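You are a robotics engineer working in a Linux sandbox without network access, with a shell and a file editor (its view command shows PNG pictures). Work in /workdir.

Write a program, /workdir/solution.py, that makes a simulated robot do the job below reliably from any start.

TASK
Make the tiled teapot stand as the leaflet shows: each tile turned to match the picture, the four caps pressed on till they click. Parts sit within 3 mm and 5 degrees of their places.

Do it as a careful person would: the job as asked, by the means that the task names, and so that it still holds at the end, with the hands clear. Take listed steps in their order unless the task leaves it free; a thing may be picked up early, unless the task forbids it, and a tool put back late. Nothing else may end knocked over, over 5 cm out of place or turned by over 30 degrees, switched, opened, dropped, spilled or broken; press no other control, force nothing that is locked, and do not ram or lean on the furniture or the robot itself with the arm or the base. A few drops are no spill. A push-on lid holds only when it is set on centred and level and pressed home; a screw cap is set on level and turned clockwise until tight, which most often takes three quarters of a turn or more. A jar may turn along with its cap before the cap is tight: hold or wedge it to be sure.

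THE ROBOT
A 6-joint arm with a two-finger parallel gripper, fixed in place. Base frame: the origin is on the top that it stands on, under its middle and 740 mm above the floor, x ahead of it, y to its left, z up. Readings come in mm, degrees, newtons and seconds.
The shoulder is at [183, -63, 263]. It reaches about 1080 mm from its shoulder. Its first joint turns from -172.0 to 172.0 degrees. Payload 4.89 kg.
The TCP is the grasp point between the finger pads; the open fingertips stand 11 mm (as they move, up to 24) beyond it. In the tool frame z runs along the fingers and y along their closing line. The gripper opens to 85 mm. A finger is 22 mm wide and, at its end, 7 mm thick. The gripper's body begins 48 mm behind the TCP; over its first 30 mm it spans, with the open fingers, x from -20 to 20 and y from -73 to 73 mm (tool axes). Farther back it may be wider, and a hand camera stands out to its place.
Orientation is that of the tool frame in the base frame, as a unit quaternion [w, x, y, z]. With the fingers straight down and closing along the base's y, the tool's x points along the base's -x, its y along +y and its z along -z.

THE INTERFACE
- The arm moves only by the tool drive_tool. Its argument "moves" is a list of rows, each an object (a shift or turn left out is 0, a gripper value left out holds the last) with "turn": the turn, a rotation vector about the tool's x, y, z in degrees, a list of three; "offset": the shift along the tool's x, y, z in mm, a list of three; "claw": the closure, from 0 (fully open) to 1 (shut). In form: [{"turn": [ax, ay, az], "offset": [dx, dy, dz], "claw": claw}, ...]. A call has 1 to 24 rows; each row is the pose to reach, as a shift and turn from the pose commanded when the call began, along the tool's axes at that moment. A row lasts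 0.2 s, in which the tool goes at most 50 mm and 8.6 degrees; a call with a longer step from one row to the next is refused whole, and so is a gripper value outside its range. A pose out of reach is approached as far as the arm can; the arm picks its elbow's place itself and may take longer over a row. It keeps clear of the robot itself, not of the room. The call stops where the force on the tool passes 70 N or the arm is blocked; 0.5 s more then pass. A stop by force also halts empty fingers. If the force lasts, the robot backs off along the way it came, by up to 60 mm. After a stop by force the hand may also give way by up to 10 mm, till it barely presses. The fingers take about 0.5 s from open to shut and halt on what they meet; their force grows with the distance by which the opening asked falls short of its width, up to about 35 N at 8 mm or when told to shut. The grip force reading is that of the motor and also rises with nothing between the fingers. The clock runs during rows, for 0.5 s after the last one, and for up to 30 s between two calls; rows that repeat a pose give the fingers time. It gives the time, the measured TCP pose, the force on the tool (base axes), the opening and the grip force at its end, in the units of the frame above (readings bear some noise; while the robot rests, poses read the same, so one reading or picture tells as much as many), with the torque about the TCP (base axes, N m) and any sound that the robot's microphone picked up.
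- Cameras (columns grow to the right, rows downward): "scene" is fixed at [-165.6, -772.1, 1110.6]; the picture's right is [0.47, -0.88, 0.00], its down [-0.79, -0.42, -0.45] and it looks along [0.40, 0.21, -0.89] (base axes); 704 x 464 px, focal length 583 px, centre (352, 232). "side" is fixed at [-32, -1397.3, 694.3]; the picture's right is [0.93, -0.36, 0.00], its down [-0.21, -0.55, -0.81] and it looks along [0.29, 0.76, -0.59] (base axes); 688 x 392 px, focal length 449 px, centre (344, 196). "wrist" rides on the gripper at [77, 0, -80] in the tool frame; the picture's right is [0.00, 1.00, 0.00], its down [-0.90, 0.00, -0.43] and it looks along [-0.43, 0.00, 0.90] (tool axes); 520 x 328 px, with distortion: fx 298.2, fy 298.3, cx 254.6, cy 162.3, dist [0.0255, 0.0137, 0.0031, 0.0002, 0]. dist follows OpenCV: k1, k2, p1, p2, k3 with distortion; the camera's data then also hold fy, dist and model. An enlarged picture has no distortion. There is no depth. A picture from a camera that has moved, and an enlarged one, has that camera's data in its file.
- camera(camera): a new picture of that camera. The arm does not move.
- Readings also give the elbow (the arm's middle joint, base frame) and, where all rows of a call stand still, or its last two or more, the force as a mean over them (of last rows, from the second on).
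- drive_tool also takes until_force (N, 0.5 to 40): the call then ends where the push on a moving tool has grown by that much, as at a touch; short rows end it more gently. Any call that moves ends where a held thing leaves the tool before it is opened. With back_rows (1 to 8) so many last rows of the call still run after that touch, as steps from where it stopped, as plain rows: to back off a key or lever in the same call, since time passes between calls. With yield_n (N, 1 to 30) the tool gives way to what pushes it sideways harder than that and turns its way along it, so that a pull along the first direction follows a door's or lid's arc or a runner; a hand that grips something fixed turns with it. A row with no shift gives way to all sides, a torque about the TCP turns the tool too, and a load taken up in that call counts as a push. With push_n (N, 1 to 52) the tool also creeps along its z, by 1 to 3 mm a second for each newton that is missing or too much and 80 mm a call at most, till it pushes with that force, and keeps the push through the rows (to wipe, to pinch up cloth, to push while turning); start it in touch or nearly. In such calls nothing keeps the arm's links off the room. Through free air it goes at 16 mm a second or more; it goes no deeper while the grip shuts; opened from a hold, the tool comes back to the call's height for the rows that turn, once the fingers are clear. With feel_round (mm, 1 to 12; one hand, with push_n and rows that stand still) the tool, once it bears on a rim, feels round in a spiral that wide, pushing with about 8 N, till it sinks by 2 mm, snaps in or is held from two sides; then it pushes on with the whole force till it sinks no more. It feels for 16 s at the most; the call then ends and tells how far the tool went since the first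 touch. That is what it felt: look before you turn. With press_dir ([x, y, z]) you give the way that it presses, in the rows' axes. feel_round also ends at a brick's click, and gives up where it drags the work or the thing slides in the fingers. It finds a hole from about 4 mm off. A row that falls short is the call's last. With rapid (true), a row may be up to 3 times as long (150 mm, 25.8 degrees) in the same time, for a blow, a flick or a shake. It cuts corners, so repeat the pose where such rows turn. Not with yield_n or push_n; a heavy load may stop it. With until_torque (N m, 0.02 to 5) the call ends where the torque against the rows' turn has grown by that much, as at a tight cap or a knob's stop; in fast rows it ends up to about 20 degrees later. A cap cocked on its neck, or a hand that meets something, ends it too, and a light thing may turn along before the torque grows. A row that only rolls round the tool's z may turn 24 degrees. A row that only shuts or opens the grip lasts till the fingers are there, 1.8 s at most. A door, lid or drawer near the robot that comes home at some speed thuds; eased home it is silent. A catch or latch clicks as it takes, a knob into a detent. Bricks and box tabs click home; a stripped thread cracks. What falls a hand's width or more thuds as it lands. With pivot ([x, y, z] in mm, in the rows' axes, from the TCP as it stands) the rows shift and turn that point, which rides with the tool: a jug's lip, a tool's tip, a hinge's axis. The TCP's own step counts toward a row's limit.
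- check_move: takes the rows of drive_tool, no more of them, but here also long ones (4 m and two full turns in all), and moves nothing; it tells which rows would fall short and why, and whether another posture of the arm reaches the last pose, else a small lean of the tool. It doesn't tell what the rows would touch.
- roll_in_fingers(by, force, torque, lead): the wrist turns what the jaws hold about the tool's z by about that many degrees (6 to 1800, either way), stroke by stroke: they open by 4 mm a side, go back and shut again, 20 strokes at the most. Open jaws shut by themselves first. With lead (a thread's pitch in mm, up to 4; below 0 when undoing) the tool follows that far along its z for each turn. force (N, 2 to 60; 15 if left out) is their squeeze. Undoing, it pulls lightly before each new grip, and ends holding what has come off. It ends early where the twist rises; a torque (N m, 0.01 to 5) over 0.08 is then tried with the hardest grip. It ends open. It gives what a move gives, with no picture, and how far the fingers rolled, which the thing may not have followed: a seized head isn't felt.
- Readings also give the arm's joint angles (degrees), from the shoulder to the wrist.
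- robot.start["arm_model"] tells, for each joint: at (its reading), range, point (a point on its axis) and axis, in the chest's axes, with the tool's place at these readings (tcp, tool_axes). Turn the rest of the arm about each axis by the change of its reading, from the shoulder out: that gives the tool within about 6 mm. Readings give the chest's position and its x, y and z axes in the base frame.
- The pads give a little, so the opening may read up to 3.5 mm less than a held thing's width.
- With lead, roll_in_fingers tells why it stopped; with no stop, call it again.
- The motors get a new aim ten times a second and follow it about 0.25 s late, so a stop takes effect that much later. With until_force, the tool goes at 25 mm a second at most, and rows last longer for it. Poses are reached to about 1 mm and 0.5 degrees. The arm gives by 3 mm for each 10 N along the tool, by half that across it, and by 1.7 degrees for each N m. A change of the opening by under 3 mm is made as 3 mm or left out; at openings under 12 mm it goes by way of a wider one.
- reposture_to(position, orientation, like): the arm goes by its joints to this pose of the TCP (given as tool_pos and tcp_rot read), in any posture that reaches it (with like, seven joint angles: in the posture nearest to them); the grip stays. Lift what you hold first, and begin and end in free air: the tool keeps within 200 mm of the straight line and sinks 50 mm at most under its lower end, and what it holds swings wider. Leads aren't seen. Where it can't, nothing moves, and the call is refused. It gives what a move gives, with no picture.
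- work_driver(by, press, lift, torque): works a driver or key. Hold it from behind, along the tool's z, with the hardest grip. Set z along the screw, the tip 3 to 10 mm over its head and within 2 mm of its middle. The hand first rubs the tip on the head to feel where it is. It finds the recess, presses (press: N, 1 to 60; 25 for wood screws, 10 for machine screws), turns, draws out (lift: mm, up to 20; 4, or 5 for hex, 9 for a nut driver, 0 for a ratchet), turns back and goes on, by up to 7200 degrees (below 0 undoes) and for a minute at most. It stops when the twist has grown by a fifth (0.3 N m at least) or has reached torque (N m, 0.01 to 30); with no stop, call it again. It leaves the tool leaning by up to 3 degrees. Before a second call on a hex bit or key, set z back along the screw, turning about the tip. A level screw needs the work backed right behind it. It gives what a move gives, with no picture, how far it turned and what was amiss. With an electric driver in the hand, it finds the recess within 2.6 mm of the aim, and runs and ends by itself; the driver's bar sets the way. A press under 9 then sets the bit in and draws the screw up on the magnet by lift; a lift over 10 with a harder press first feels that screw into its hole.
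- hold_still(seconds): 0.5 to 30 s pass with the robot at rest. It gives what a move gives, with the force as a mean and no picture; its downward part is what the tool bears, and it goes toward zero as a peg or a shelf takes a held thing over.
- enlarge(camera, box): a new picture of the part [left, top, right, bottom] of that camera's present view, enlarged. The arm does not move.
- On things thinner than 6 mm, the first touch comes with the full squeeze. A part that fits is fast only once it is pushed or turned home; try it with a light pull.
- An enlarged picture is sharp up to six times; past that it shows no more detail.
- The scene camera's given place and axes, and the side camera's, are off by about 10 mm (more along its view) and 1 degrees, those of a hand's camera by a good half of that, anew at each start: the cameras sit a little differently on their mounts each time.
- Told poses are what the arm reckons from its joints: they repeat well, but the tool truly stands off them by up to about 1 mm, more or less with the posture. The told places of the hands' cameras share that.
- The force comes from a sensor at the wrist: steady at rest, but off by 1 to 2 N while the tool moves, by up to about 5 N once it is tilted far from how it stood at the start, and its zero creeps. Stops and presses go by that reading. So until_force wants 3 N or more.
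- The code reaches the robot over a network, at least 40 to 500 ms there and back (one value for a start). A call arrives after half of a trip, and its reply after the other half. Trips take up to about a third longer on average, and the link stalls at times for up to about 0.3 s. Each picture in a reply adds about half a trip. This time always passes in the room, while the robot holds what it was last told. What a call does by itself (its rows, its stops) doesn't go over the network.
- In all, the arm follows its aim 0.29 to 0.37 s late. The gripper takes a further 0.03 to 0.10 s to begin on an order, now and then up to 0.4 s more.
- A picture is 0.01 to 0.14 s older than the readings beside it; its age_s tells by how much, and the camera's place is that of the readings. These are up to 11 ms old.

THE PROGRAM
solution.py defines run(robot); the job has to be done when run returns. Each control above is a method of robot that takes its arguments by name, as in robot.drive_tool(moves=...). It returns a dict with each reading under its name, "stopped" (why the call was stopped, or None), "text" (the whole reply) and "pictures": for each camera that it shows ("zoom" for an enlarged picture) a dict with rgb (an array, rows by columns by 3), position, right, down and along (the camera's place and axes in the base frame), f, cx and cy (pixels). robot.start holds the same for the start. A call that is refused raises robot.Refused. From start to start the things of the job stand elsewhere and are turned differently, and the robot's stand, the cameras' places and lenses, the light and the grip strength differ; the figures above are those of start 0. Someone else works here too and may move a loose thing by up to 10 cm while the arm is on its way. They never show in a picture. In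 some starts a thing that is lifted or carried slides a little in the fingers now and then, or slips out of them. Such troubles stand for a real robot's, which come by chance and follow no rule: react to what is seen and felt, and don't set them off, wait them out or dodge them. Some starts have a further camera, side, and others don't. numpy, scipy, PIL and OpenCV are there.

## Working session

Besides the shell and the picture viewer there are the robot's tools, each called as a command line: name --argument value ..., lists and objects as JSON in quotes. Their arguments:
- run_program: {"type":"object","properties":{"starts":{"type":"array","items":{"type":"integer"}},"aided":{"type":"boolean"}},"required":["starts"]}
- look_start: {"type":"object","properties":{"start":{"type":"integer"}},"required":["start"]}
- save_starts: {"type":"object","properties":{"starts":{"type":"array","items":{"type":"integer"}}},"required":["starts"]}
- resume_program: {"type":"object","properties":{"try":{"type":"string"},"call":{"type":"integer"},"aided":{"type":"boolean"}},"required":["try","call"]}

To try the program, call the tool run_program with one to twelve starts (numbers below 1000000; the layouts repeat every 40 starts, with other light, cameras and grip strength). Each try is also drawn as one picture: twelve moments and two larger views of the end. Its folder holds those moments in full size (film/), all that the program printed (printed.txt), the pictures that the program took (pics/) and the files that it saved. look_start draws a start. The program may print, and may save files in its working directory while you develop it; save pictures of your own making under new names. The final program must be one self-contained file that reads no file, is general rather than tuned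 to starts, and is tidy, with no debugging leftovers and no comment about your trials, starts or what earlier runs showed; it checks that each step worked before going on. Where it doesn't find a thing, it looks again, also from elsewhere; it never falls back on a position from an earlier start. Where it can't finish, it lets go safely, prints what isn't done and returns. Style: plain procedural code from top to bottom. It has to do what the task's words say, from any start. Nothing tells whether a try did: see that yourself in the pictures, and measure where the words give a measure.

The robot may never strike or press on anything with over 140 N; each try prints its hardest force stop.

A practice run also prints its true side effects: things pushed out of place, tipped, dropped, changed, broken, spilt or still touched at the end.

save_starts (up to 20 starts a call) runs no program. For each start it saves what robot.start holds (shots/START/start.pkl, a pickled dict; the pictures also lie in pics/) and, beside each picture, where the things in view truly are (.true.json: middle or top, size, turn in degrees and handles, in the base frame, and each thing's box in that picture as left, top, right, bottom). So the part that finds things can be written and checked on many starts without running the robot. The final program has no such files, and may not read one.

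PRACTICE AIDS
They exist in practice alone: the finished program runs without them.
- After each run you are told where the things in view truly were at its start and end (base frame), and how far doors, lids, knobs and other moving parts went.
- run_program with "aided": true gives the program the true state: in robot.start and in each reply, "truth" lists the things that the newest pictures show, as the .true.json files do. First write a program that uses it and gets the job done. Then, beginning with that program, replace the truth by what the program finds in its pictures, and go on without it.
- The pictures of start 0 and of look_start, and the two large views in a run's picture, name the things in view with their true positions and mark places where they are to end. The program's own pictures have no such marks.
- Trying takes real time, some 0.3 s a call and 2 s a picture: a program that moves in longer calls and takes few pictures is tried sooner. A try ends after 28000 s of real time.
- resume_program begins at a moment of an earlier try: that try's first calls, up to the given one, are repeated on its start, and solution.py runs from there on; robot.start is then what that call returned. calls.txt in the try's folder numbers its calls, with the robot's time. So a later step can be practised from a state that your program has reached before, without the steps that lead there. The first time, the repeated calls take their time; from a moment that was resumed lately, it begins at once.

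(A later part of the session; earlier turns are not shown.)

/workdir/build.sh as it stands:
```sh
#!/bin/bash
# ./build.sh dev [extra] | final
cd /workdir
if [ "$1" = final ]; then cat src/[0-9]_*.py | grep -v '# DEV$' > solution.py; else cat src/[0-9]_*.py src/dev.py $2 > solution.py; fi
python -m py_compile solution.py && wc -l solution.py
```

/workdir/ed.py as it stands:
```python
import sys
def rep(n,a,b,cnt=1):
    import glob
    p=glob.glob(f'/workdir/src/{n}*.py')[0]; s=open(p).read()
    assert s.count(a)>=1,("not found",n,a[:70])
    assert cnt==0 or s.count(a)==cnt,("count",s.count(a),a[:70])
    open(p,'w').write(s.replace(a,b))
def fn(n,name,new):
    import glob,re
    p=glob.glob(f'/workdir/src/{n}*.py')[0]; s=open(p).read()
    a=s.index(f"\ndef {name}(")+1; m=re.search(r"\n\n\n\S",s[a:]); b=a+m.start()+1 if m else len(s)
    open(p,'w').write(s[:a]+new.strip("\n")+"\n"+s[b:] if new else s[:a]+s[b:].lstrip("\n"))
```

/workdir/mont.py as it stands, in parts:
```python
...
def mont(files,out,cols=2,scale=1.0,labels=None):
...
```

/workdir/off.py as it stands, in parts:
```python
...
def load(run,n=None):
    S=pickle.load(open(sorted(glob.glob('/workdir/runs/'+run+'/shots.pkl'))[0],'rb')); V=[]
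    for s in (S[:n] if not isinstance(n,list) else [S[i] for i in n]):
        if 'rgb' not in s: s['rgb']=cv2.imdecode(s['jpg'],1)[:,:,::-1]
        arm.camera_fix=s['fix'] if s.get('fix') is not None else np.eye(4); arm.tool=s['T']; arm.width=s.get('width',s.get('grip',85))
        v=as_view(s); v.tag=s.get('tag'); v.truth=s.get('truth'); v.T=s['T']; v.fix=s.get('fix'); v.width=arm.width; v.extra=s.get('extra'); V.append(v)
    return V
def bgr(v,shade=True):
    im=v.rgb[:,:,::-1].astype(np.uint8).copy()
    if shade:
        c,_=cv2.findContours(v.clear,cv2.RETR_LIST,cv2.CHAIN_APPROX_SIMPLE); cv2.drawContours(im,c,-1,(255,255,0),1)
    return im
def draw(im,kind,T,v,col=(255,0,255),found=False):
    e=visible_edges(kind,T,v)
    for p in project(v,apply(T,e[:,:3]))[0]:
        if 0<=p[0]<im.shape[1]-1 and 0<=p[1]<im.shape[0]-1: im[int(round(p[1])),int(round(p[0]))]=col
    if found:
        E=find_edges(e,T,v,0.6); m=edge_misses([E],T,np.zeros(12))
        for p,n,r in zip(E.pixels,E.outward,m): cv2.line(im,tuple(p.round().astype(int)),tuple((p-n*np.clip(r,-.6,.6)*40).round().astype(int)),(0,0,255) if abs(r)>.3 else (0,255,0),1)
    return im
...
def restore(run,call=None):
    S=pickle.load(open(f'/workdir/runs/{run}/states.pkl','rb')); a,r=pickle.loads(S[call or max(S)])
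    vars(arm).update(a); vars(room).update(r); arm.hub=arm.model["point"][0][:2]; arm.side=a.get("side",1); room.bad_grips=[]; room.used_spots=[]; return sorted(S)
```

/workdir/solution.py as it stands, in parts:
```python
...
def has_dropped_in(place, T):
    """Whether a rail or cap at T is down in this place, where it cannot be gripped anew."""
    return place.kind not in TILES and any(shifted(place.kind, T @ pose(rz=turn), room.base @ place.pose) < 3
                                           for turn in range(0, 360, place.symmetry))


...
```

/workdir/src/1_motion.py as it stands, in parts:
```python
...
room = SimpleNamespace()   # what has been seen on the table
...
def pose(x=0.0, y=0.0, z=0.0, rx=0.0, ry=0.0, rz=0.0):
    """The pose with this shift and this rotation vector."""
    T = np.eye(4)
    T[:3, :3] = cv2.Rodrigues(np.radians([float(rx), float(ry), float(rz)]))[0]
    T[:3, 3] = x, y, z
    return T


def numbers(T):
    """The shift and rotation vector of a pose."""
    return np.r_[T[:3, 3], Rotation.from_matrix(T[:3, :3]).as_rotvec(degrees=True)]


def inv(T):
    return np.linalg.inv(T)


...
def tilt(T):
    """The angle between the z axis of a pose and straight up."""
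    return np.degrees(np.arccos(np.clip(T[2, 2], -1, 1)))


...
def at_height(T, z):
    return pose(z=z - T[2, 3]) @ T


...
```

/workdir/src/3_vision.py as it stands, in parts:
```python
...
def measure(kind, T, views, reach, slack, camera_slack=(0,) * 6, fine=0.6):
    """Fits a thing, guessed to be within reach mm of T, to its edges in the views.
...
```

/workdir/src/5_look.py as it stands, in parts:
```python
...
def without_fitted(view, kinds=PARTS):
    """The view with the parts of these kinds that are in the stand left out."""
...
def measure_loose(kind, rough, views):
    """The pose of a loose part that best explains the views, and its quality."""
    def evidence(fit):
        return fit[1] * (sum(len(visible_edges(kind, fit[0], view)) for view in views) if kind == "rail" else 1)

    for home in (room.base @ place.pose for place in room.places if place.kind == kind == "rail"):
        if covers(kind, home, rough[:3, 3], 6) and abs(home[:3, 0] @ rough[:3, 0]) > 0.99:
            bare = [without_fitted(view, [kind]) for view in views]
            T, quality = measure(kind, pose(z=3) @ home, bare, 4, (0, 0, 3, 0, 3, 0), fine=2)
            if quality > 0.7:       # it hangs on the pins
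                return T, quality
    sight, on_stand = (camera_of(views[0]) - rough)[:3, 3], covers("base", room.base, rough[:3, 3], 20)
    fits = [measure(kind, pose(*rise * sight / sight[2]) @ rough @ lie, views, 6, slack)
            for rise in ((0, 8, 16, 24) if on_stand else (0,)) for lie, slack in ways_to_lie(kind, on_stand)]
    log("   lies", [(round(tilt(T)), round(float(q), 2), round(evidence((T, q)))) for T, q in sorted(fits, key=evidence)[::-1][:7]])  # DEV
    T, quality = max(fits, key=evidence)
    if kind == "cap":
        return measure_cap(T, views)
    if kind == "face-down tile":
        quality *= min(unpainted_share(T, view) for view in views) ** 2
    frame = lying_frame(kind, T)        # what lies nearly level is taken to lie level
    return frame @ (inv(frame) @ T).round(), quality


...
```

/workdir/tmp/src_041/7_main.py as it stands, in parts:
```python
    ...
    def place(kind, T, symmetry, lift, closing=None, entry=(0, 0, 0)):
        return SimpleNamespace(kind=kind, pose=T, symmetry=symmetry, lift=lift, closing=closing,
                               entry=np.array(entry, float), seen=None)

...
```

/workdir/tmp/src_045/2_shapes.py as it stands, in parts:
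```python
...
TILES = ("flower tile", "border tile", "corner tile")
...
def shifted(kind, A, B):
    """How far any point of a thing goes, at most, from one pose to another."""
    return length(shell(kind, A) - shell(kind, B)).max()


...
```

View /workdir/tmp/a.png

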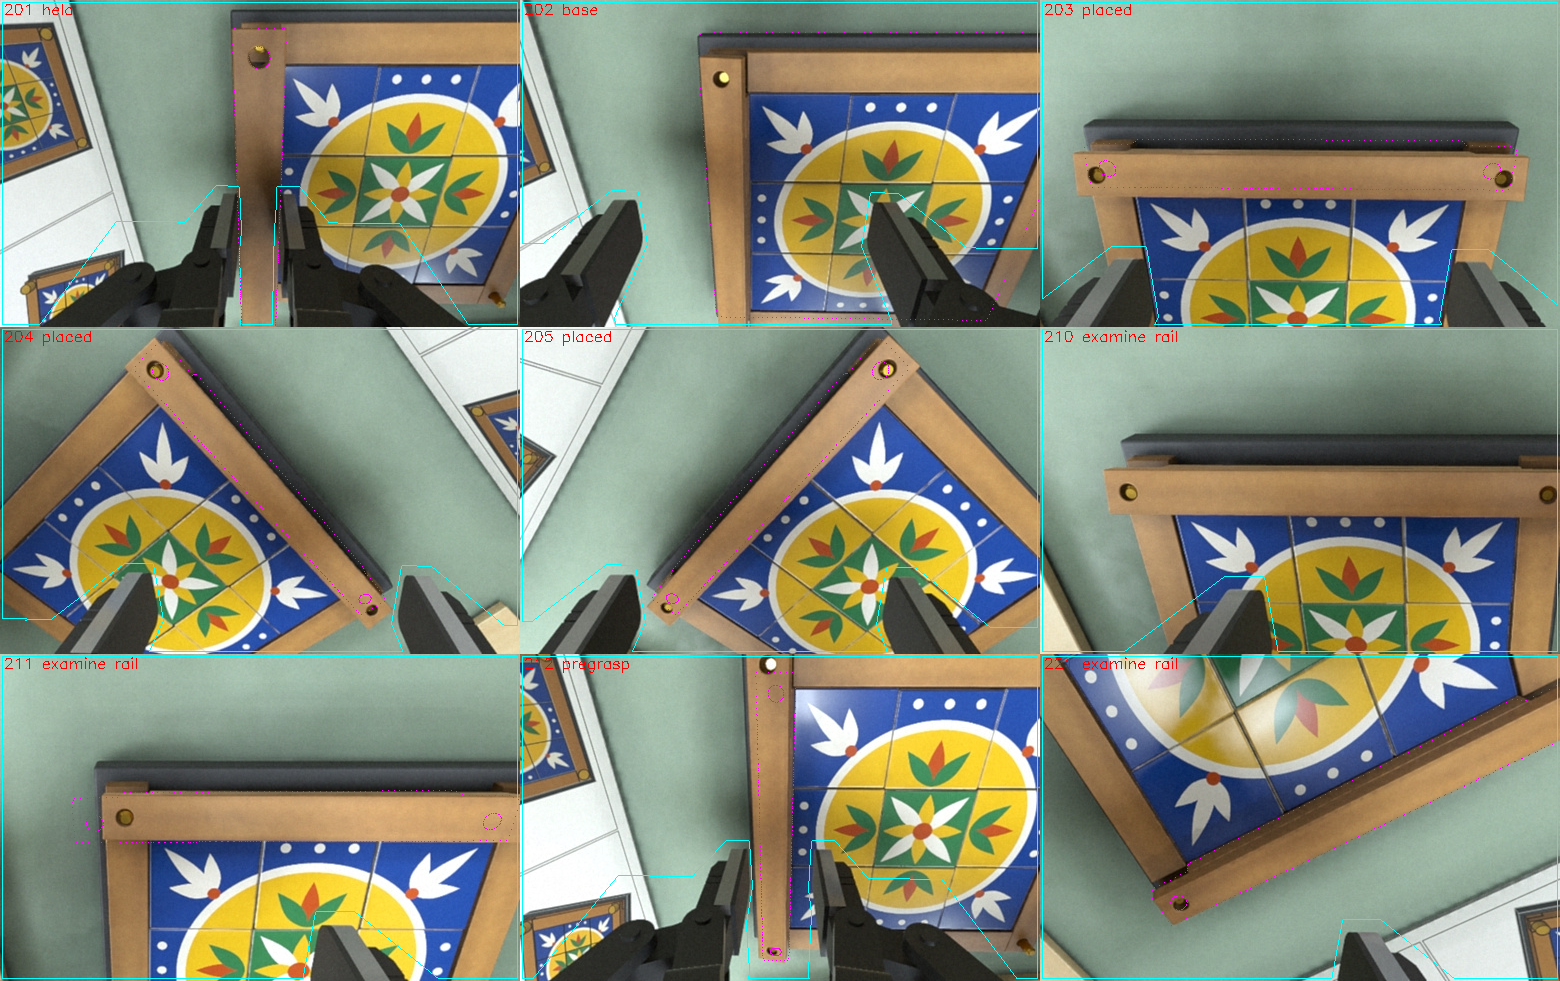

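```bash
cd /workdir && python - <<'E'
from ed import *
rep(5, '''            T, quality = measure(kind, pose(z=3) @ home, bare, 4, (0, 0, 3, 0, 3, 0), fine=2)
''', '''            T, quality = max((measure(kind, pose(z=rise) @ home, bare, 4, (0, 0, 3, 0, 3, 0), fine=2)
                              for rise in (3, 11)), key=lambda fit: fit[1])
''')
E
cat t19.py; cat > t22.py <<'E'
from off import *
for call,idx in ((837,[210,211]),(860,[217,218]),(860,[220,221])):
    restore('046_start65',call); S=pickle.load(open('runs/046_start65/shots.pkl','rb')); V=load('046_start65',idx)
    rough=S[idx[-1]]['rough'][0]; t=time.time()
    T,q=measure_loose('rail',rough,V); print(T[:3,3],tilt(T),q,time.time()-t)
E
python t22.py; python t19.py | grep -v lies
```

```text
from off import *
ims=[]
for run,call,idx in (('043_start29',757,[151,154,157]),('043_start24',728,[168,169,170,237])):
    ii=sorted({k for i in idx for k in (i,i+1,i+2)}); V=dict(zip(ii,load(run,ii))); restore(run,call); arm.held=None
    for i in idx:
        f=spot_loose('rail',V[i],room.middle,200); print(run,i,[(round(float(s),2),apply(inv(room.base),T[:3,3]).round(),round(heading(T)-heading(room.base))) for s,T in f])
        if f and V[i+1].focal>310:
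            t=time.time(); T,q=measure_loose('rail',f[0][1],[V[i+1],V[i+2]]); print('   ->',apply(inv(room.base),T[:3,3]),tilt(T),q,time.time()-t)
            ims+=[draw(bgr(V[k]),'rail',T,V[k],found=True) for k in (i+1,i+2)]
mont(ims,'tmp/a.png',3,0.8)
[   0|  0]    lies [(178, 0.6, 348), (178, 0.6, 346), (35, 0.61, 343), (35, 0.6, 341), (178, 0.59, 341), (35, 0.6, 338), (35, 0.6, 338)]
[ 412.67 -488.32   21.04] 177.837044217308 0.6045694200351494 7.510800361633301
[   0|  0]    lies [(35, 0.58, 330), (35, 0.58, 327), (179, 0.57, 326), (180, 0.56, 320), (35, 0.56, 320), (177, 0.55, 318), (90, 0.62, 318)]
[ 415.35 -488.39   28.45] 34.82070163166157 0.5823008849557522 6.048095941543579
[ 415.91 -502.22   32.  ] 179.3789597632321 0.7297979797979798 0.09459304809570312
043_start29 151 [(0.82, array([-98.,  45.,  14.]), 92)]
   -> [-87.7   23.09  33.01] 176.45003567827317 0.6908023483365949 7.049496173858643
043_start29 154 [(0.8, array([-81.,  25.,  14.]), 83)]
   -> [-87.79  17.24  33.27] 170.46463559285425 0.7717770034843205 5.756055116653442
043_start29 157 [(0.73, array([-92.,  22.,  14.]), 86)]
   -> [-87.51  16.83  32.99] 170.27928817686816 0.8580968280467446 7.318509817123413
043_start24 168 []
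043_start24 169 []
043_start24 170 []
043_start24 237 [(0.87, array([14., 42., 14.]), 0)]
   -> [ 4.57 53.69 34.21] 180.0 0.8498233215547704 6.095364093780518
```

```bash
cd /workdir && cat > t22.py <<'E'
from off import *
ims=[]
for call,idx in ((837,[210,211]),(860,[217,218]),(860,[220,221])):
    restore('046_start65',call); S=pickle.load(open('runs/046_start65/shots.pkl','rb')); V=load('046_start65',idx)
    rough=S[idx[-1]]['rough'][0]; home=room.base@room.places[12].pose
    print(numbers(inv(room.base)@rough))
    bare=[without_fitted(v,['rail']) for v in V]
    for rise in (3,11):
        T,q=measure('rail', pose(z=rise) @ home, bare, 4, (0, 0, 3, 0, 3, 0), fine=2); print(rise,T[2,3],q)
    ims+=[draw(bgr(v),'rail',T,v,found=True) for v in bare]
    T,q=measure('rail', pose(z=11) @ home, bare, 4, (0.5, 0.5, 3, 2, 3, 0), fine=2); print(numbers(inv(home)@T),q)
mont(ims,'tmp/a.png',3,1)
E
python t22.py
```

```text
[73.81 23.34 14.    0.    0.   89.31]
3 30.905116523185207 0.6628571428571428
11 30.94159798884536 0.6628571428571428
[  0.14  -0.15 -10.59   8.71  -0.54   0.  ] 0.9971428571428571
[74.47 23.08 14.    0.    0.   89.31]
3 30.831077967504772 0.6570605187319885
11 30.88059255363867 0.6570605187319885
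[  0.29  -0.29 -10.25   8.56  -0.48  -0.  ] 0.9942528735632183
[ 87.06 -25.97  14.     0.     0.    92.31]
3 32.00347323251111 0.7297979797979798
11 32.043307673613455 0.7297979797979798
[  0.37  -0.16 -11.     7.83  -0.71   0.  ] 0.9974874371859297
```

View /workdir/tmp/a.png

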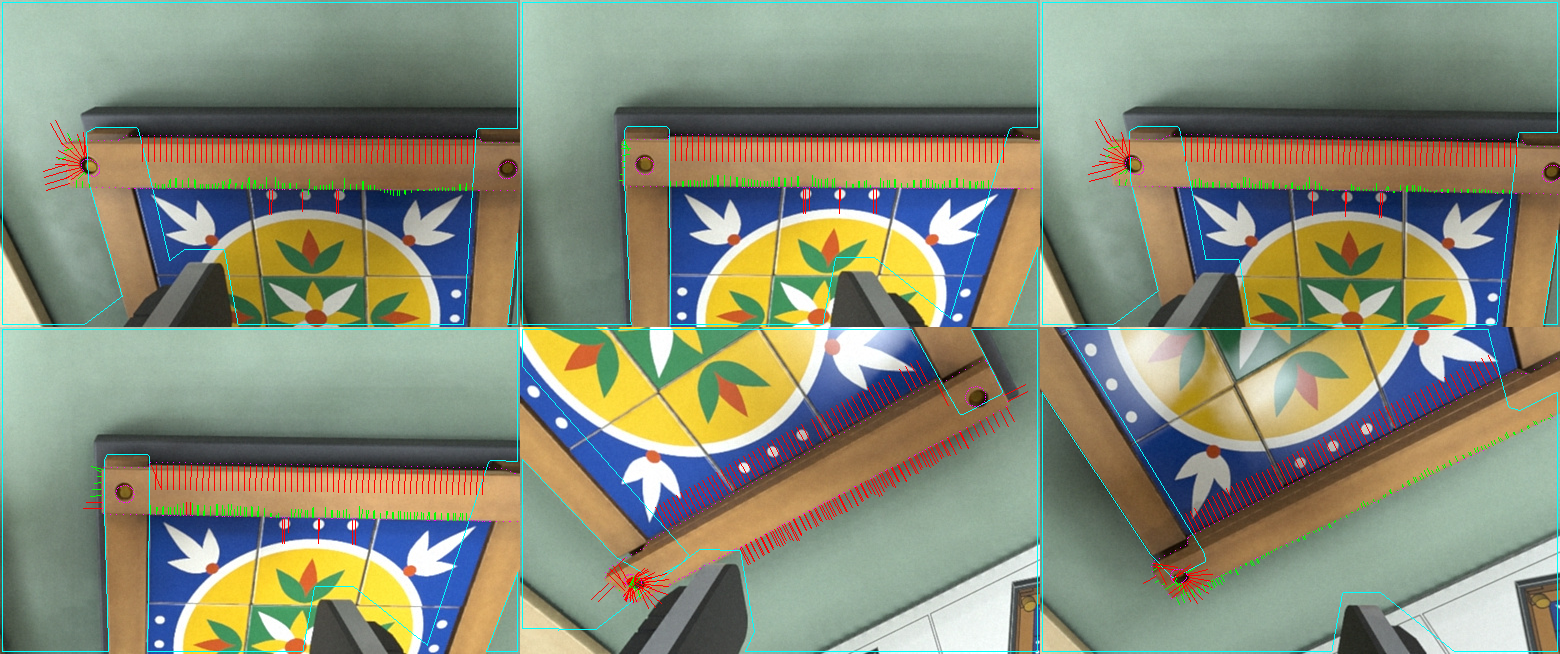

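```bash
cd /workdir && python - <<'E'
from ed import *
rep(5, '''            T, quality = max((measure(kind, pose(z=rise) @ home, bare, 4, (0, 0, 3, 0, 3, 0), fine=2)
                              for rise in (3, 11)), key=lambda fit: fit[1])
''', '''            T, quality = measure(kind, pose(z=3) @ home, bare, 4, (0, 0, 3, 1, 3, 0), fine=2)
''')
E
cat > t22.py <<'E'
from off import *
for run,call,idx in (('046_start65',837,[210,211]),('046_start65',860,[217,218]),('046_start65',860,[220,221]),('046_start69',1068,[216,217])):
    restore(run,call); S=pickle.load(open(f'runs/{run}/shots.pkl','rb')); V=load(run,idx)
    rough=S[idx[-1]]['rough'][0]; t=time.time()
    T,q=measure_loose('rail',rough,V); print(T[:3,3],tilt(T),q,[has_dropped_in(p,T) for p in room.places if p.kind=='rail'])
E
python t22.py; python t19.py | grep -v lies; cp -r src tmp/src_053; ./build.sh final && python lint.py; awk 'length>120' solution.py; grep -n "DEV\|log(" solution.py | grep -v "np.log" | head
```

```text
[ 415.91 -502.22   31.17] 177.69033111167033 0.9685714285714285 [False, False, False, False]
[ 415.91 -502.22   31.13] 177.6586845493322 0.9799426934097422 [False, False, False, False]
[ 415.91 -502.22   31.84] 177.43553424279273 0.8459595959595959 [False, False, False, False]
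[256.46  67.58  18.41] 0.6572229191511103 0.8489483747609943 [False, False, False, False]
043_start29 151 [(0.82, array([-98.,  45.,  14.]), 92)]
   -> [-87.7   23.09  33.01] 176.45003567827317 0.6908023483365949 6.239025115966797
043_start29 154 [(0.8, array([-81.,  25.,  14.]), 83)]
   -> [-87.79  17.24  33.27] 170.46463559285425 0.7717770034843205 7.037016153335571
043_start29 157 [(0.73, array([-92.,  22.,  14.]), 86)]
   -> [-87.51  16.83  32.99] 170.27928817686816 0.8580968280467446 6.693448543548584
043_start24 168 []
043_start24 169 []
043_start24 170 []
043_start24 237 [(0.87, array([14., 42., 14.]), 0)]
   -> [ 4.57 53.69 34.21] 180.0 0.8498233215547704 9.179883003234863
1841 solution.py
[]
['arm.adrift', 'arm.aim', 'arm.angles', 'arm.camera_fix', 'arm.camera_mount', 'arm.chest', 'arm.clicks', 'arm.held', 'arm.hub', 'arm.lens', 'arm.model', 'arm.pictures', 'arm.reply', 'arm.robot', 'arm.side', 'arm.tool', 'arm.width', 'room.bad_grips', 'room.base', 'room.hints', 'room.known', 'room.leaflet', 'room.middle', 'room.places', 'room.plan', 'room.surveys', 'room.turned_up', 'room.used_spots']
["# Weights on log(red, green, blue) by which a material's edge makes a step of at least 1."]
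458:# Weights on log(red, green, blue) by which a material's edge makes a step of at least 1.
```

```bash
cd /workdir && python - <<'E'
from ed import *
fn(6, "has_dropped_in", '''def has_dropped_in(place, T):
    """Whether a rail or cap at T is down in this place, where it cannot be gripped anew."""
    T = at_height(T, max(T[2, 3], place.pose[2, 3]))
    return place.kind not in TILES and any(shifted(place.kind, T @ pose(rz=turn), room.base @ place.pose) < 3
                                           for turn in range(0, 360, place.symmetry))
''')
E
./build.sh dev
```

```text
1938 solution.py
```

run_program --starts '[160,162,164,165,167,169,170,171,175,177]'

```text
start 160: the program ran to its end; ended at 1638 s after 962 calls; force stops 0; side effects: none; picture: runs/054_start160/film.png
truly, at the start (base frame, mm): slate base middle [341.0, -581.0, 18.0], turned -98.0 degrees; flower tile middle [321.0, -348.0, 16.0], turned -174.0 degrees; border tile middle [220.0, -174.0, 16.0], turned -2.0 degrees; corner tile middle [459.0, -262.0, 14.0], turned 127.0 degrees; border tile middle [287.0, -189.0, 16.0], turned -1.0 degrees; corner tile middle [220.0, -260.0, 16.0], turned 2.0 degrees; border tile middle [443.0, -361.0, 16.0], turned -10.0 degrees; corner tile middle [326.0, -256.0, 16.0], turned -15.0 degrees; border tile middle [397.0, -124.0, 14.0], turned 64.0 degrees; corner tile middle [220.0, -346.0, 16.0], turned -178.0 degrees; frame rail middle [268.0, -841.0, 16.0], turned -93.0 degrees; frame rail middle [313.0, -949.0, 16.0], turned -81.0 degrees; frame rail middle [377.0, -846.0, 16.0], turned -93.0 degrees; frame rail middle [429.0, -849.0, 16.0], turned -93.0 degrees; corner cap middle [243.0, -720.0, 15.0], turned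 -6.0 degrees; corner cap middle [95.0, -863.0, 6.0], turned -66.0 degrees
truly, at the end (base frame, mm): slate base middle [341.0, -581.0, 18.0], turned -98.0 degrees; flower tile middle [341.0, -581.0, 21.0], turned 172.0 degrees; border tile middle [335.0, -628.0, 21.0], turned -7.0 degrees; corner tile middle [287.0, -622.0, 21.0], turned -7.0 degrees; border tile middle [348.0, -533.0, 21.0], turned 173.0 degrees; corner tile middle [395.0, -539.0, 21.0], turned 173.0 degrees; border tile middle [389.0, -587.0, 21.0], turned 82.0 degrees; corner tile middle [300.0, -526.0, 21.0], turned -97.0 degrees; border tile middle [293.0, -574.0, 21.0], turned -97.0 degrees; corner tile middle [383.0, -635.0, 21.0], turned 83.0 degrees; frame rail middle [352.0, -499.0, 21.0], turned 173.0 degrees; frame rail middle [331.0, -662.0, 21.0], turned 172.0 degrees; frame rail middle [423.0, -592.0, 21.0], turned -97.0 degrees; frame rail middle [260.0, -570.0, 21.0], turned -98.0 degrees; corner cap middle [249.0, -651.0, 35.0], turned -29.0 degrees; corner cap middle [271.0, -489.0, 35.0], turned -149.0 degrees
A step failed: the border tile is no longer where it was seen.
A step failed: the cap did not come up cleanly.
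A step failed: the cap is no longer where it was seen.
The stand is finished.

start 162: the program ran to its end; ended at 7988 s after 4101 calls; force stops 0; side effects: ts cap3 on the floor; picture: runs/054_start162/film.png
truly, at the start (base frame, mm): slate base middle [344.0, -537.0, 18.0], turned -92.0 degrees; flower tile middle [351.0, -330.0, 16.0], turned 88.0 degrees; border tile middle [220.0, -174.0, 16.0], turned -2.0 degrees; corner tile middle [444.0, -245.0, 16.0], turned -69.0 degrees; border tile middle [301.0, -153.0, 16.0], turned -142.0 degrees; corner tile middle [223.0, -282.0, 16.0], turned -179.0 degrees; border tile middle [426.0, -393.0, 15.0], turned -82.0 degrees; corner tile middle [310.0, -260.0, 16.0], turned 88.0 degrees; border tile middle [443.0, -167.0, 16.0], turned 74.0 degrees; corner tile middle [220.0, -346.0, 16.0], turned -178.0 degrees; frame rail middle [270.0, -830.0, 16.0], turned -87.0 degrees; frame rail middle [333.0, -900.0, 16.0], turned 103.0 degrees; frame rail middle [379.0, -824.0, 16.0], turned -87.0 degrees; frame rail middle [431.0, -822.0, 16.0], turned -87.0 degrees; corner cap middle [116.0, -771.0, 6.0], turned 168.0 degrees; corner cap middle [120.0, -820.0, 6.0], turned 111.0 degrees
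truly, at the end (base frame, mm): slate base middle [344.0, -537.0, 18.0], turned -92.0 degrees; flower tile middle [343.0, -537.0, 21.0], turned 88.0 degrees; border tile middle [345.0, -489.0, 21.0], turned 178.0 degrees; corner tile middle [294.0, -584.0, 21.0], turned -2.0 degrees; border tile middle [342.0, -586.0, 21.0], turned -2.0 degrees; corner tile middle [390.0, -587.0, 21.0], turned 88.0 degrees; border tile middle [295.0, -536.0, 21.0], turned -92.0 degrees; corner tile middle [393.0, -490.0, 21.0], turned 178.0 degrees; border tile middle [391.0, -539.0, 21.0], turned 88.0 degrees; corner tile middle [297.0, -488.0, 21.0], turned -92.0 degrees; frame rail middle [341.0, -619.0, 21.0], turned -2.0 degrees; frame rail middle [346.0, -455.0, 21.0], turned 178.0 degrees; frame rail middle [426.0, -539.0, 21.0], turned -92.0 degrees; frame rail middle [262.0, -534.0, 21.0], turned -92.0 degrees; corner cap middle [264.0, -452.0, 35.0], turned 89.0 degrees; corner cap middle [428.0, -457.0, 35.0], turned 109.0 degrees
A step failed: the arm stopped on its way: stopped in row 6: the held thing left the tool; the commanded pose is now the measured one.
A step failed: the arm did not get there: stopped in row 11: the held thing left the tool; the commanded pose is now the measured one.
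A step failed: the arm did not get there: stopped in row 8: the held thing left the tool; the commanded pose is now the measured one.
A step failed: the arm did not get there: stopped in row 9: the held thing left the tool; the commanded pose is now the measured one.
A step failed: the arm stopped on its way: stopped in row 6: the held thing left the tool; the commanded pose is now the measured one.
A step failed: no cap is to be found.
A step failed: no cap is to be found.
A step failed: no cap is to be found.
A step failed: no cap is to be found.
A step failed: no cap is to be found.
A step failed: no cap is to be found.
Not done: cap

start 164: the program ran to its end; ended at 1157 s after 813 calls; force stops 0; side effects: none; picture: runs/054_start164/film.png
truly, at the start (base frame, mm): slate base middle [347.0, -540.0, 18.0], turned -98.0 degrees; flower tile middle [304.0, -381.0, 16.0], turned 80.0 degrees; border tile middle [220.0, -174.0, 16.0], turned -2.0 degrees; corner tile middle [458.0, -155.0, 13.0], turned -87.0 degrees; border tile middle [316.0, -200.0, 16.0], turned -173.0 degrees; corner tile middle [220.0, -260.0, 16.0], turned 2.0 degrees; border tile middle [392.0, -306.0, 16.0], turned -147.0 degrees; corner tile middle [302.0, -291.0, 16.0], turned 37.0 degrees; border tile middle [386.0, -186.0, 16.0], turned 10.0 degrees; corner tile middle [220.0, -346.0, 16.0], turned -178.0 degrees; frame rail middle [281.0, -825.0, 16.0], turned -92.0 degrees; frame rail middle [333.0, -827.0, 16.0], turned -92.0 degrees; frame rail middle [390.0, -830.0, 16.0], turned -92.0 degrees; frame rail middle [442.0, -832.0, 16.0], turned -92.0 degrees; corner cap middle [133.0, -722.0, 6.0], turned -16.0 degrees; corner cap middle [147.0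, -984.0, 6.0], turned 25.0 degrees
truly, at the end (base frame, mm): 
A step failed: the border tile is no longer where it was seen.
The stand is finished.

start 165: the program ran to its end; ended at 1909 s after 1130 calls; force stops 0; side effects: none; picture: runs/054_start165/film.png
truly, at the start (base frame, mm): slate base middle [412.0, 89.0, 18.0], turned -38.0 degrees; flower tile middle [267.0, 218.0, 16.0], turned 17.0 degrees; border tile middle [66.0, 245.0, 16.0], turned 43.0 degrees; corner tile middle [258.0, 325.0, 16.0], turned -119.0 degrees; border tile middle [91.0, 344.0, 13.0], turned 131.0 degrees; corner tile middle [127.0, 184.0, 16.0], turned 47.0 degrees; border tile middle [367.0, 265.0, 16.0], turned -136.0 degrees; corner tile middle [156.0, 305.0, 16.0], turned -82.0 degrees; border tile middle [194.0, 372.0, 16.0], turned -43.0 degrees; corner tile middle [188.0, 123.0, 16.0], turned -133.0 degrees; frame rail middle [572.0, -200.0, 16.0], turned -44.0 degrees; frame rail middle [608.0, -162.0, 16.0], turned -44.0 degrees; frame rail middle [648.0, -122.0, 16.0], turned -44.0 degrees; frame rail middle [685.0, -84.0, 16.0], turned -44.0 degrees; corner cap middle [453.0, -152.0, 15.0], turned 81.0 degrees; corner cap middle [424.0, -287.0, 6.0], turned 130.0 degrees
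truly, at the end (base frame, mm): 
The stand is finished.

start 167: the program ran to its end; ended at 2078 s after 1175 calls; force stops 0; side effects: none; picture: runs/054_start167/film.png
truly, at the start (base frame, mm): slate base middle [409.0, 25.0, 18.0], turned -46.0 degrees; flower tile middle [242.0, 168.0, 16.0], turned -113.0 degrees; border tile middle [66.0, 245.0, 16.0], turned 43.0 degrees; corner tile middle [297.0, 351.0, 14.0], turned -166.0 degrees; border tile middle [128.0, 336.0, 16.0], turned 155.0 degrees; corner tile middle [127.0, 184.0, 16.0], turned 47.0 degrees; border tile middle [331.0, 189.0, 13.0], turned -113.0 degrees; corner tile middle [191.0, 248.0, 16.0], turned 133.0 degrees; border tile middle [216.0, 412.0, 16.0], turned 118.0 degrees; corner tile middle [188.0, 123.0, 16.0], turned -133.0 degrees; frame rail middle [563.0, -191.0, 16.0], turned -44.0 degrees; frame rail middle [600.0, -154.0, 16.0], turned -44.0 degrees; frame rail middle [640.0, -113.0, 16.0], turned -44.0 degrees; frame rail middle [676.0, -76.0, 16.0], turned -44.0 degrees; corner cap middle [409.0, -226.0, 6.0], turned -1.0 degrees; corner cap middle [613.0, -306.0, 15.0], turned 139.0 degrees
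truly, at the end (base frame, mm): 
A step failed: the arm did not get there: stopped in row 11: the held thing left the tool; the commanded pose is now the measured one.
A step failed: the arm did not get there: stopped in row 9: the held thing left the tool; the commanded pose is now the measured one.
A step failed: the corner tile did not come up cleanly.
The stand is finished.

start 169: the program ran to its end; ended at 2001 s after 1134 calls; force stops 0; side effects: none; picture: runs/054_start169/film.png
truly, at the start (base frame, mm): slate base middle [296.0, -566.0, 18.0], turned -80.0 degrees; flower tile middle [314.0, -377.0, 16.0], turned 42.0 degrees; border tile middle [220.0, -174.0, 16.0], turned -2.0 degrees; corner tile middle [400.0, -260.0, 16.0], turned -92.0 degrees; border tile middle [310.0, -174.0, 16.0], turned -86.0 degrees; corner tile middle [220.0, -260.0, 16.0], turned 2.0 degrees; border tile middle [455.0, -326.0, 14.0], turned 80.0 degrees; corner tile middle [312.0, -287.0, 16.0], turned -83.0 degrees; border tile middle [380.0, -190.0, 16.0], turned 118.0 degrees; corner tile middle [220.0, -346.0, 16.0], turned -178.0 degrees; frame rail middle [207.0, -699.0, 9.0], turned -179.0 degrees; frame rail middle [291.0, -838.0, 16.0], turned 61.0 degrees; frame rail middle [379.0, -846.0, 16.0], turned -91.0 degrees; frame rail middle [431.0, -846.0, 16.0], turned -91.0 degrees; corner cap middle [92.0, -778.0, 6.0], turned 95.0 degrees; corner cap middle [31.0, -891.0, 6.0], turned -105.0 degrees
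truly, at the end (base frame, mm): slate base middle [296.0, -566.0, 18.0], turned -80.0 degrees; flower tile middle [296.0, -567.0, 21.0], turned 10.0 degrees; border tile middle [343.0, -559.0, 21.0], turned 100.0 degrees; corner tile middle [352.0, -606.0, 21.0], turned 101.0 degrees; border tile middle [304.0, -614.0, 21.0], turned 10.0 degrees; corner tile middle [257.0, -623.0, 21.0], turned 10.0 degrees; border tile middle [248.0, -575.0, 21.0], turned -80.0 degrees; corner tile middle [240.0, -528.0, 21.0], turned -80.0 degrees; border tile middle [287.0, -519.0, 21.0], turned -170.0 degrees; corner tile middle [335.0, -511.0, 21.0], turned -170.0 degrees; frame rail middle [311.0, -647.0, 21.0], turned 10.0 degrees; frame rail middle [281.0, -485.0, 21.0], turned 10.0 degrees; frame rail middle [215.0, -581.0, 21.0], turned -80.0 degrees; frame rail middle [377.0, -551.0, 21.0], turned -80.0 degrees; corner cap middle [391.0, -632.0, 35.0], turned -108.0 degrees; corner cap middle [362.0, -471.0, 35.0], turned 71.0 degrees
A step failed: the rail did not come up cleanly.
A step failed: the rail did not come up cleanly.
A step failed: the rail did not come up cleanly.
A step failed: the arm stopped on its way: stopped in row 7: the held thing left the tool; the commanded pose is now the measured one.
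A step failed: the fingers met something on their way round the border tile.
A step failed: the arm did not get there: stopped in row 9: the held thing left the tool; the commanded pose is now the measured one.
A step failed: the border tile did not come up cleanly.
A step failed: the corner tile is no longer where it was seen.
The stand is finished.

start 170: the program ran to its end; ended at 1485 s after 942 calls; force stops 0; side effects: none; picture: runs/054_start170/film.png
truly, at the start (base frame, mm): slate base middle [340.0, -518.0, 18.0], turned -79.0 degrees; flower tile middle [254.0, -347.0, 14.0], turned -17.0 degrees; border tile middle [220.0, -124.0, 16.0], turned -2.0 degrees; corner tile middle [400.0, -211.0, 16.0], turned -92.0 degrees; border tile middle [310.0, -125.0, 16.0], turned -86.0 degrees; corner tile middle [220.0, -210.0, 16.0], turned 2.0 degrees; border tile middle [332.0, -330.0, 16.0], turned 78.0 degrees; corner tile middle [407.0, -297.0, 16.0], turned -119.0 degrees; border tile middle [428.0, -91.0, 16.0], turned -117.0 degrees; corner tile middle [108.0, -338.0, 7.0], turned 179.0 degrees; frame rail middle [260.0, -906.0, 16.0], turned -83.0 degrees; frame rail middle [312.0, -821.0, 16.0], turned -94.0 degrees; frame rail middle [369.0, -825.0, 16.0], turned -94.0 degrees; frame rail middle [421.0, -829.0, 16.0], turned -94.0 degrees; corner cap middle [256.0, -762.0, 15.0], turned -17.0 degrees; corner cap middle [112.0, -821.0, 6.0], turned 63.0 degrees
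truly, at the end (base frame, mm): slate base middle [340.0, -518.0, 18.0], turned -79.0 degrees; flower tile middle [340.0, -518.0, 21.0], turned 11.0 degrees; border tile middle [293.0, -527.0, 21.0], turned -79.0 degrees; corner tile middle [302.0, -574.0, 21.0], turned 11.0 degrees; border tile middle [350.0, -566.0, 21.0], turned 11.0 degrees; corner tile middle [283.0, -479.0, 21.0], turned -79.0 degrees; border tile middle [331.0, -470.0, 21.0], turned -169.0 degrees; corner tile middle [378.0, -460.0, 21.0], turned -169.0 degrees; border tile middle [387.0, -508.0, 21.0], turned 101.0 degrees; corner tile middle [397.0, -556.0, 21.0], turned 101.0 degrees; frame rail middle [325.0, -437.0, 21.0], turned -169.0 degrees; frame rail middle [357.0, -598.0, 21.0], turned -169.0 degrees; frame rail middle [260.0, -533.0, 21.0], turned 101.0 degrees; frame rail middle [421.0, -502.0, 21.0], turned -79.0 degrees; corner cap middle [437.0, -582.0, 35.0], turned -111.0 degrees; corner cap middle [244.0, -453.0, 35.0], turned -30.0 degrees
A step failed: the rail is no longer where it was seen.
A step failed: the arm did not get there: stopped in row 9: the held thing left the tool; the commanded pose is now the measured one.
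A step failed: the arm did not get there: stopped in row 7: the held thing left the tool; the commanded pose is now the measured one.
A step failed: the arm did not get there: stopped in row 11: the held thing left the tool; the commanded pose is now the measured one.
The stand is finished.

start 171: the program ran to its end; ended at 2141 s after 1398 calls; force stops 0; side effects: none; picture: runs/054_start171/film.png
truly, at the start (base frame, mm): slate base middle [406.0, 56.0, 18.0], turned -46.0 degrees; flower tile middle [316.0, 185.0, 15.0], turned -90.0 degrees; border tile middle [66.0, 245.0, 16.0], turned 43.0 degrees; corner tile middle [289.0, 360.0, 13.0], turned 123.0 degrees; border tile middle [98.0, 347.0, 14.0], turned 157.0 degrees; corner tile middle [127.0, 184.0, 16.0], turned 47.0 degrees; border tile middle [374.0, 240.0, 14.0], turned -151.0 degrees; corner tile middle [302.0, 276.0, 16.0], turned -38.0 degrees; border tile middle [174.0, 428.0, 13.0], turned 19.0 degrees; corner tile middle [233.0, 116.0, 16.0], turned -136.0 degrees; frame rail middle [566.0, -198.0, 16.0], turned -45.0 degrees; frame rail middle [602.0, -161.0, 16.0], turned -45.0 degrees; frame rail middle [643.0, -121.0, 16.0], turned -45.0 degrees; frame rail middle [680.0, -84.0, 16.0], turned -45.0 degrees; corner cap middle [366.0, -244.0, 6.0], turned 70.0 degrees; corner cap middle [408.0, -347.0, 6.0], turned 164.0 degrees
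truly, at the end (base frame, mm): slate base middle [354.0, 3.0, 18.0], turned -48.0 degrees; flower tile middle [355.0, 3.0, 21.0], turned -137.0 degrees; border tile middle [387.0, -34.0, 21.0], turned 43.0 degrees; corner tile middle [423.0, -2.0, 21.0], turned 133.0 degrees; border tile middle [322.0, 38.0, 21.0], turned -137.0 degrees; corner tile middle [351.0, -66.0, 21.0], turned 43.0 degrees; border tile middle [390.0, 35.0, 21.0], turned 133.0 degrees; corner tile middle [286.0, 6.0, 21.0], turned -48.0 degrees; border tile middle [319.0, -29.0, 21.0], turned -47.0 degrees; corner tile middle [358.0, 70.0, 21.0], turned -137.0 degrees; frame rail middle [299.0, 63.0, 21.0], turned 42.0 degrees; frame rail middle [410.0, -58.0, 21.0], turned -137.0 degrees; frame rail middle [294.0, -53.0, 21.0], turned -48.0 degrees; frame rail middle [415.0, 58.0, 21.0], turned -48.0 degrees; corner cap middle [238.0, 8.0, 35.0], turned -97.0 degrees; corner cap middle [360.0, 119.0, 35.0], turned -168.0 degrees
A step failed: the pictures of the base do not agree.
A step failed: the arm was in its own way.
A step failed: the arm did not get there: stopped in row 6: the held thing left the tool; the commanded pose is now the measured one.
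The stand is finished.

start 175: the program ran to its end; ended at 1581 s after 978 calls; force stops 0; side effects: none; picture: runs/054_start175/film.png
truly, at the start (base frame, mm): slate base middle [531.0, -271.0, 18.0], turned -57.0 degrees; flower tile middle [379.0, 103.0, 16.0], turned 44.0 degrees; border tile middle [208.0, -38.0, 16.0], turned 43.0 degrees; corner tile middle [431.0, 54.0, 16.0], turned -50.0 degrees; border tile middle [427.0, -140.0, 13.0], turned -67.0 degrees; corner tile middle [269.0, -99.0, 16.0], turned 47.0 degrees; border tile middle [503.0, -61.0, 14.0], turned -162.0 degrees; corner tile middle [332.0, -35.0, 16.0], turned 133.0 degrees; border tile middle [304.0, 135.0, 13.0], turned -141.0 degrees; corner tile middle [328.0, -227.0, 15.0], turned -142.0 degrees; frame rail middle [813.0, -564.0, 16.0], turned 138.0 degrees; frame rail middle [744.0, -444.0, 16.0], turned -45.0 degrees; frame rail middle [784.0, -404.0, 16.0], turned -45.0 degrees; frame rail middle [821.0, -367.0, 16.0], turned -45.0 degrees; corner cap middle [576.0, -448.0, 15.0], turned -7.0 degrees; corner cap middle [672.0, -603.0, 6.0], turned 35.0 degrees
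truly, at the end (base frame, mm): 
A step failed: the arm did not get there: out of reach.
A step failed: the arm did not get there: stopped in row 11: the held thing left the tool; the commanded pose is now the measured one.
A step failed: the arm stopped on its way: stopped in row 4: the held thing left the tool; the commanded pose is now the measured one.
The stand is finished.

start 177: the program ran to its end; ended at 3543 s after 2593 calls; force stops 0; side effects: none; picture: runs/054_start177/film.png
truly, at the start (base frame, mm): slate base middle [329.0, 74.0, 18.0], turned -50.0 degrees; flower tile middle [181.0, 257.0, 16.0], turned -42.0 degrees; border tile middle [-4.0, 315.0, 16.0], turned 43.0 degrees; corner tile middle [184.0, 382.0, 16.0], turned -47.0 degrees; border tile middle [24.0, 402.0, 16.0], turned -132.0 degrees; corner tile middle [56.0, 255.0, 16.0], turned 47.0 degrees; border tile middle [246.0, 297.0, 16.0], turned 41.0 degrees; corner tile middle [64.0, 347.0, 16.0], turned -142.0 degrees; border tile middle [98.0, 489.0, 14.0], turned 146.0 degrees; corner tile middle [120.0, 218.0, 16.0], turned -167.0 degrees; frame rail middle [505.0, -121.0, 16.0], turned -44.0 degrees; frame rail middle [541.0, -84.0, 16.0], turned -44.0 degrees; frame rail middle [580.0, -42.0, 16.0], turned -44.0 degrees; frame rail middle [616.0, -5.0, 16.0], turned -44.0 degrees; corner cap middle [373.0, -84.0, 15.0], turned -42.0 degrees; corner cap middle [522.0, -253.0, 15.0], turned -159.0 degrees
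truly, at the end (base frame, mm): slate base middle [329.0, 74.0, 18.0], turned -50.0 degrees; flower tile middle [330.0, 73.0, 21.0], turned -51.0 degrees; border tile middle [299.0, 110.0, 21.0], turned -141.0 degrees; corner tile middle [323.0, 6.0, 21.0], turned 40.0 degrees; border tile middle [292.0, 43.0, 21.0], turned -50.0 degrees; corner tile middle [261.0, 81.0, 21.0], turned -51.0 degrees; border tile middle [361.0, 36.0, 21.0], turned 40.0 degrees; corner tile middle [335.0, 142.0, 21.0], turned -140.0 degrees; border tile middle [366.0, 104.0, 21.0], turned 129.0 degrees; corner tile middle [398.0, 67.0, 21.0], turned 130.0 degrees; frame rail middle [382.0, 11.0, 21.0], turned 40.0 degrees; frame rail middle [276.0, 137.0, 21.0], turned 40.0 degrees; frame rail middle [392.0, 127.0, 21.0], turned -50.0 degrees; frame rail middle [266.0, 21.0, 21.0], turned -50.0 degrees; corner cap middle [445.0, 64.0, 35.0], turned -82.0 degrees; corner cap middle [319.0, -42.0, 35.0], turned -137.0 degrees
A step failed: the arm did not get there: stopped in row 10: the held thing left the tool; the commanded pose is now the measured one.
A step failed: the arm stopped on its way: stopped in row 7: the held thing left the tool; the commanded pose is now the measured one.
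A step failed: the border tile is no longer where it was seen.
A step failed: the fingers met something on their way round the border tile.
A step failed: the arm stopped on its way: stopped in row 6: the held thing left the tool; the commanded pose is now the measured one.
A step failed: the face-down tile did not come up cleanly.
A step failed: the arm stopped on its way: stopped in row 4: the held thing left the tool; the commanded pose is now the measured one.
A step failed: the arm did not get there: stopped in row 10: the held thing left the tool; the commanded pose is now the measured one.
A step failed: the arm stopped on its way: stopped in row 7: the held thing left the tool; the commanded pose is now the measured one.
The stand is finished.
```

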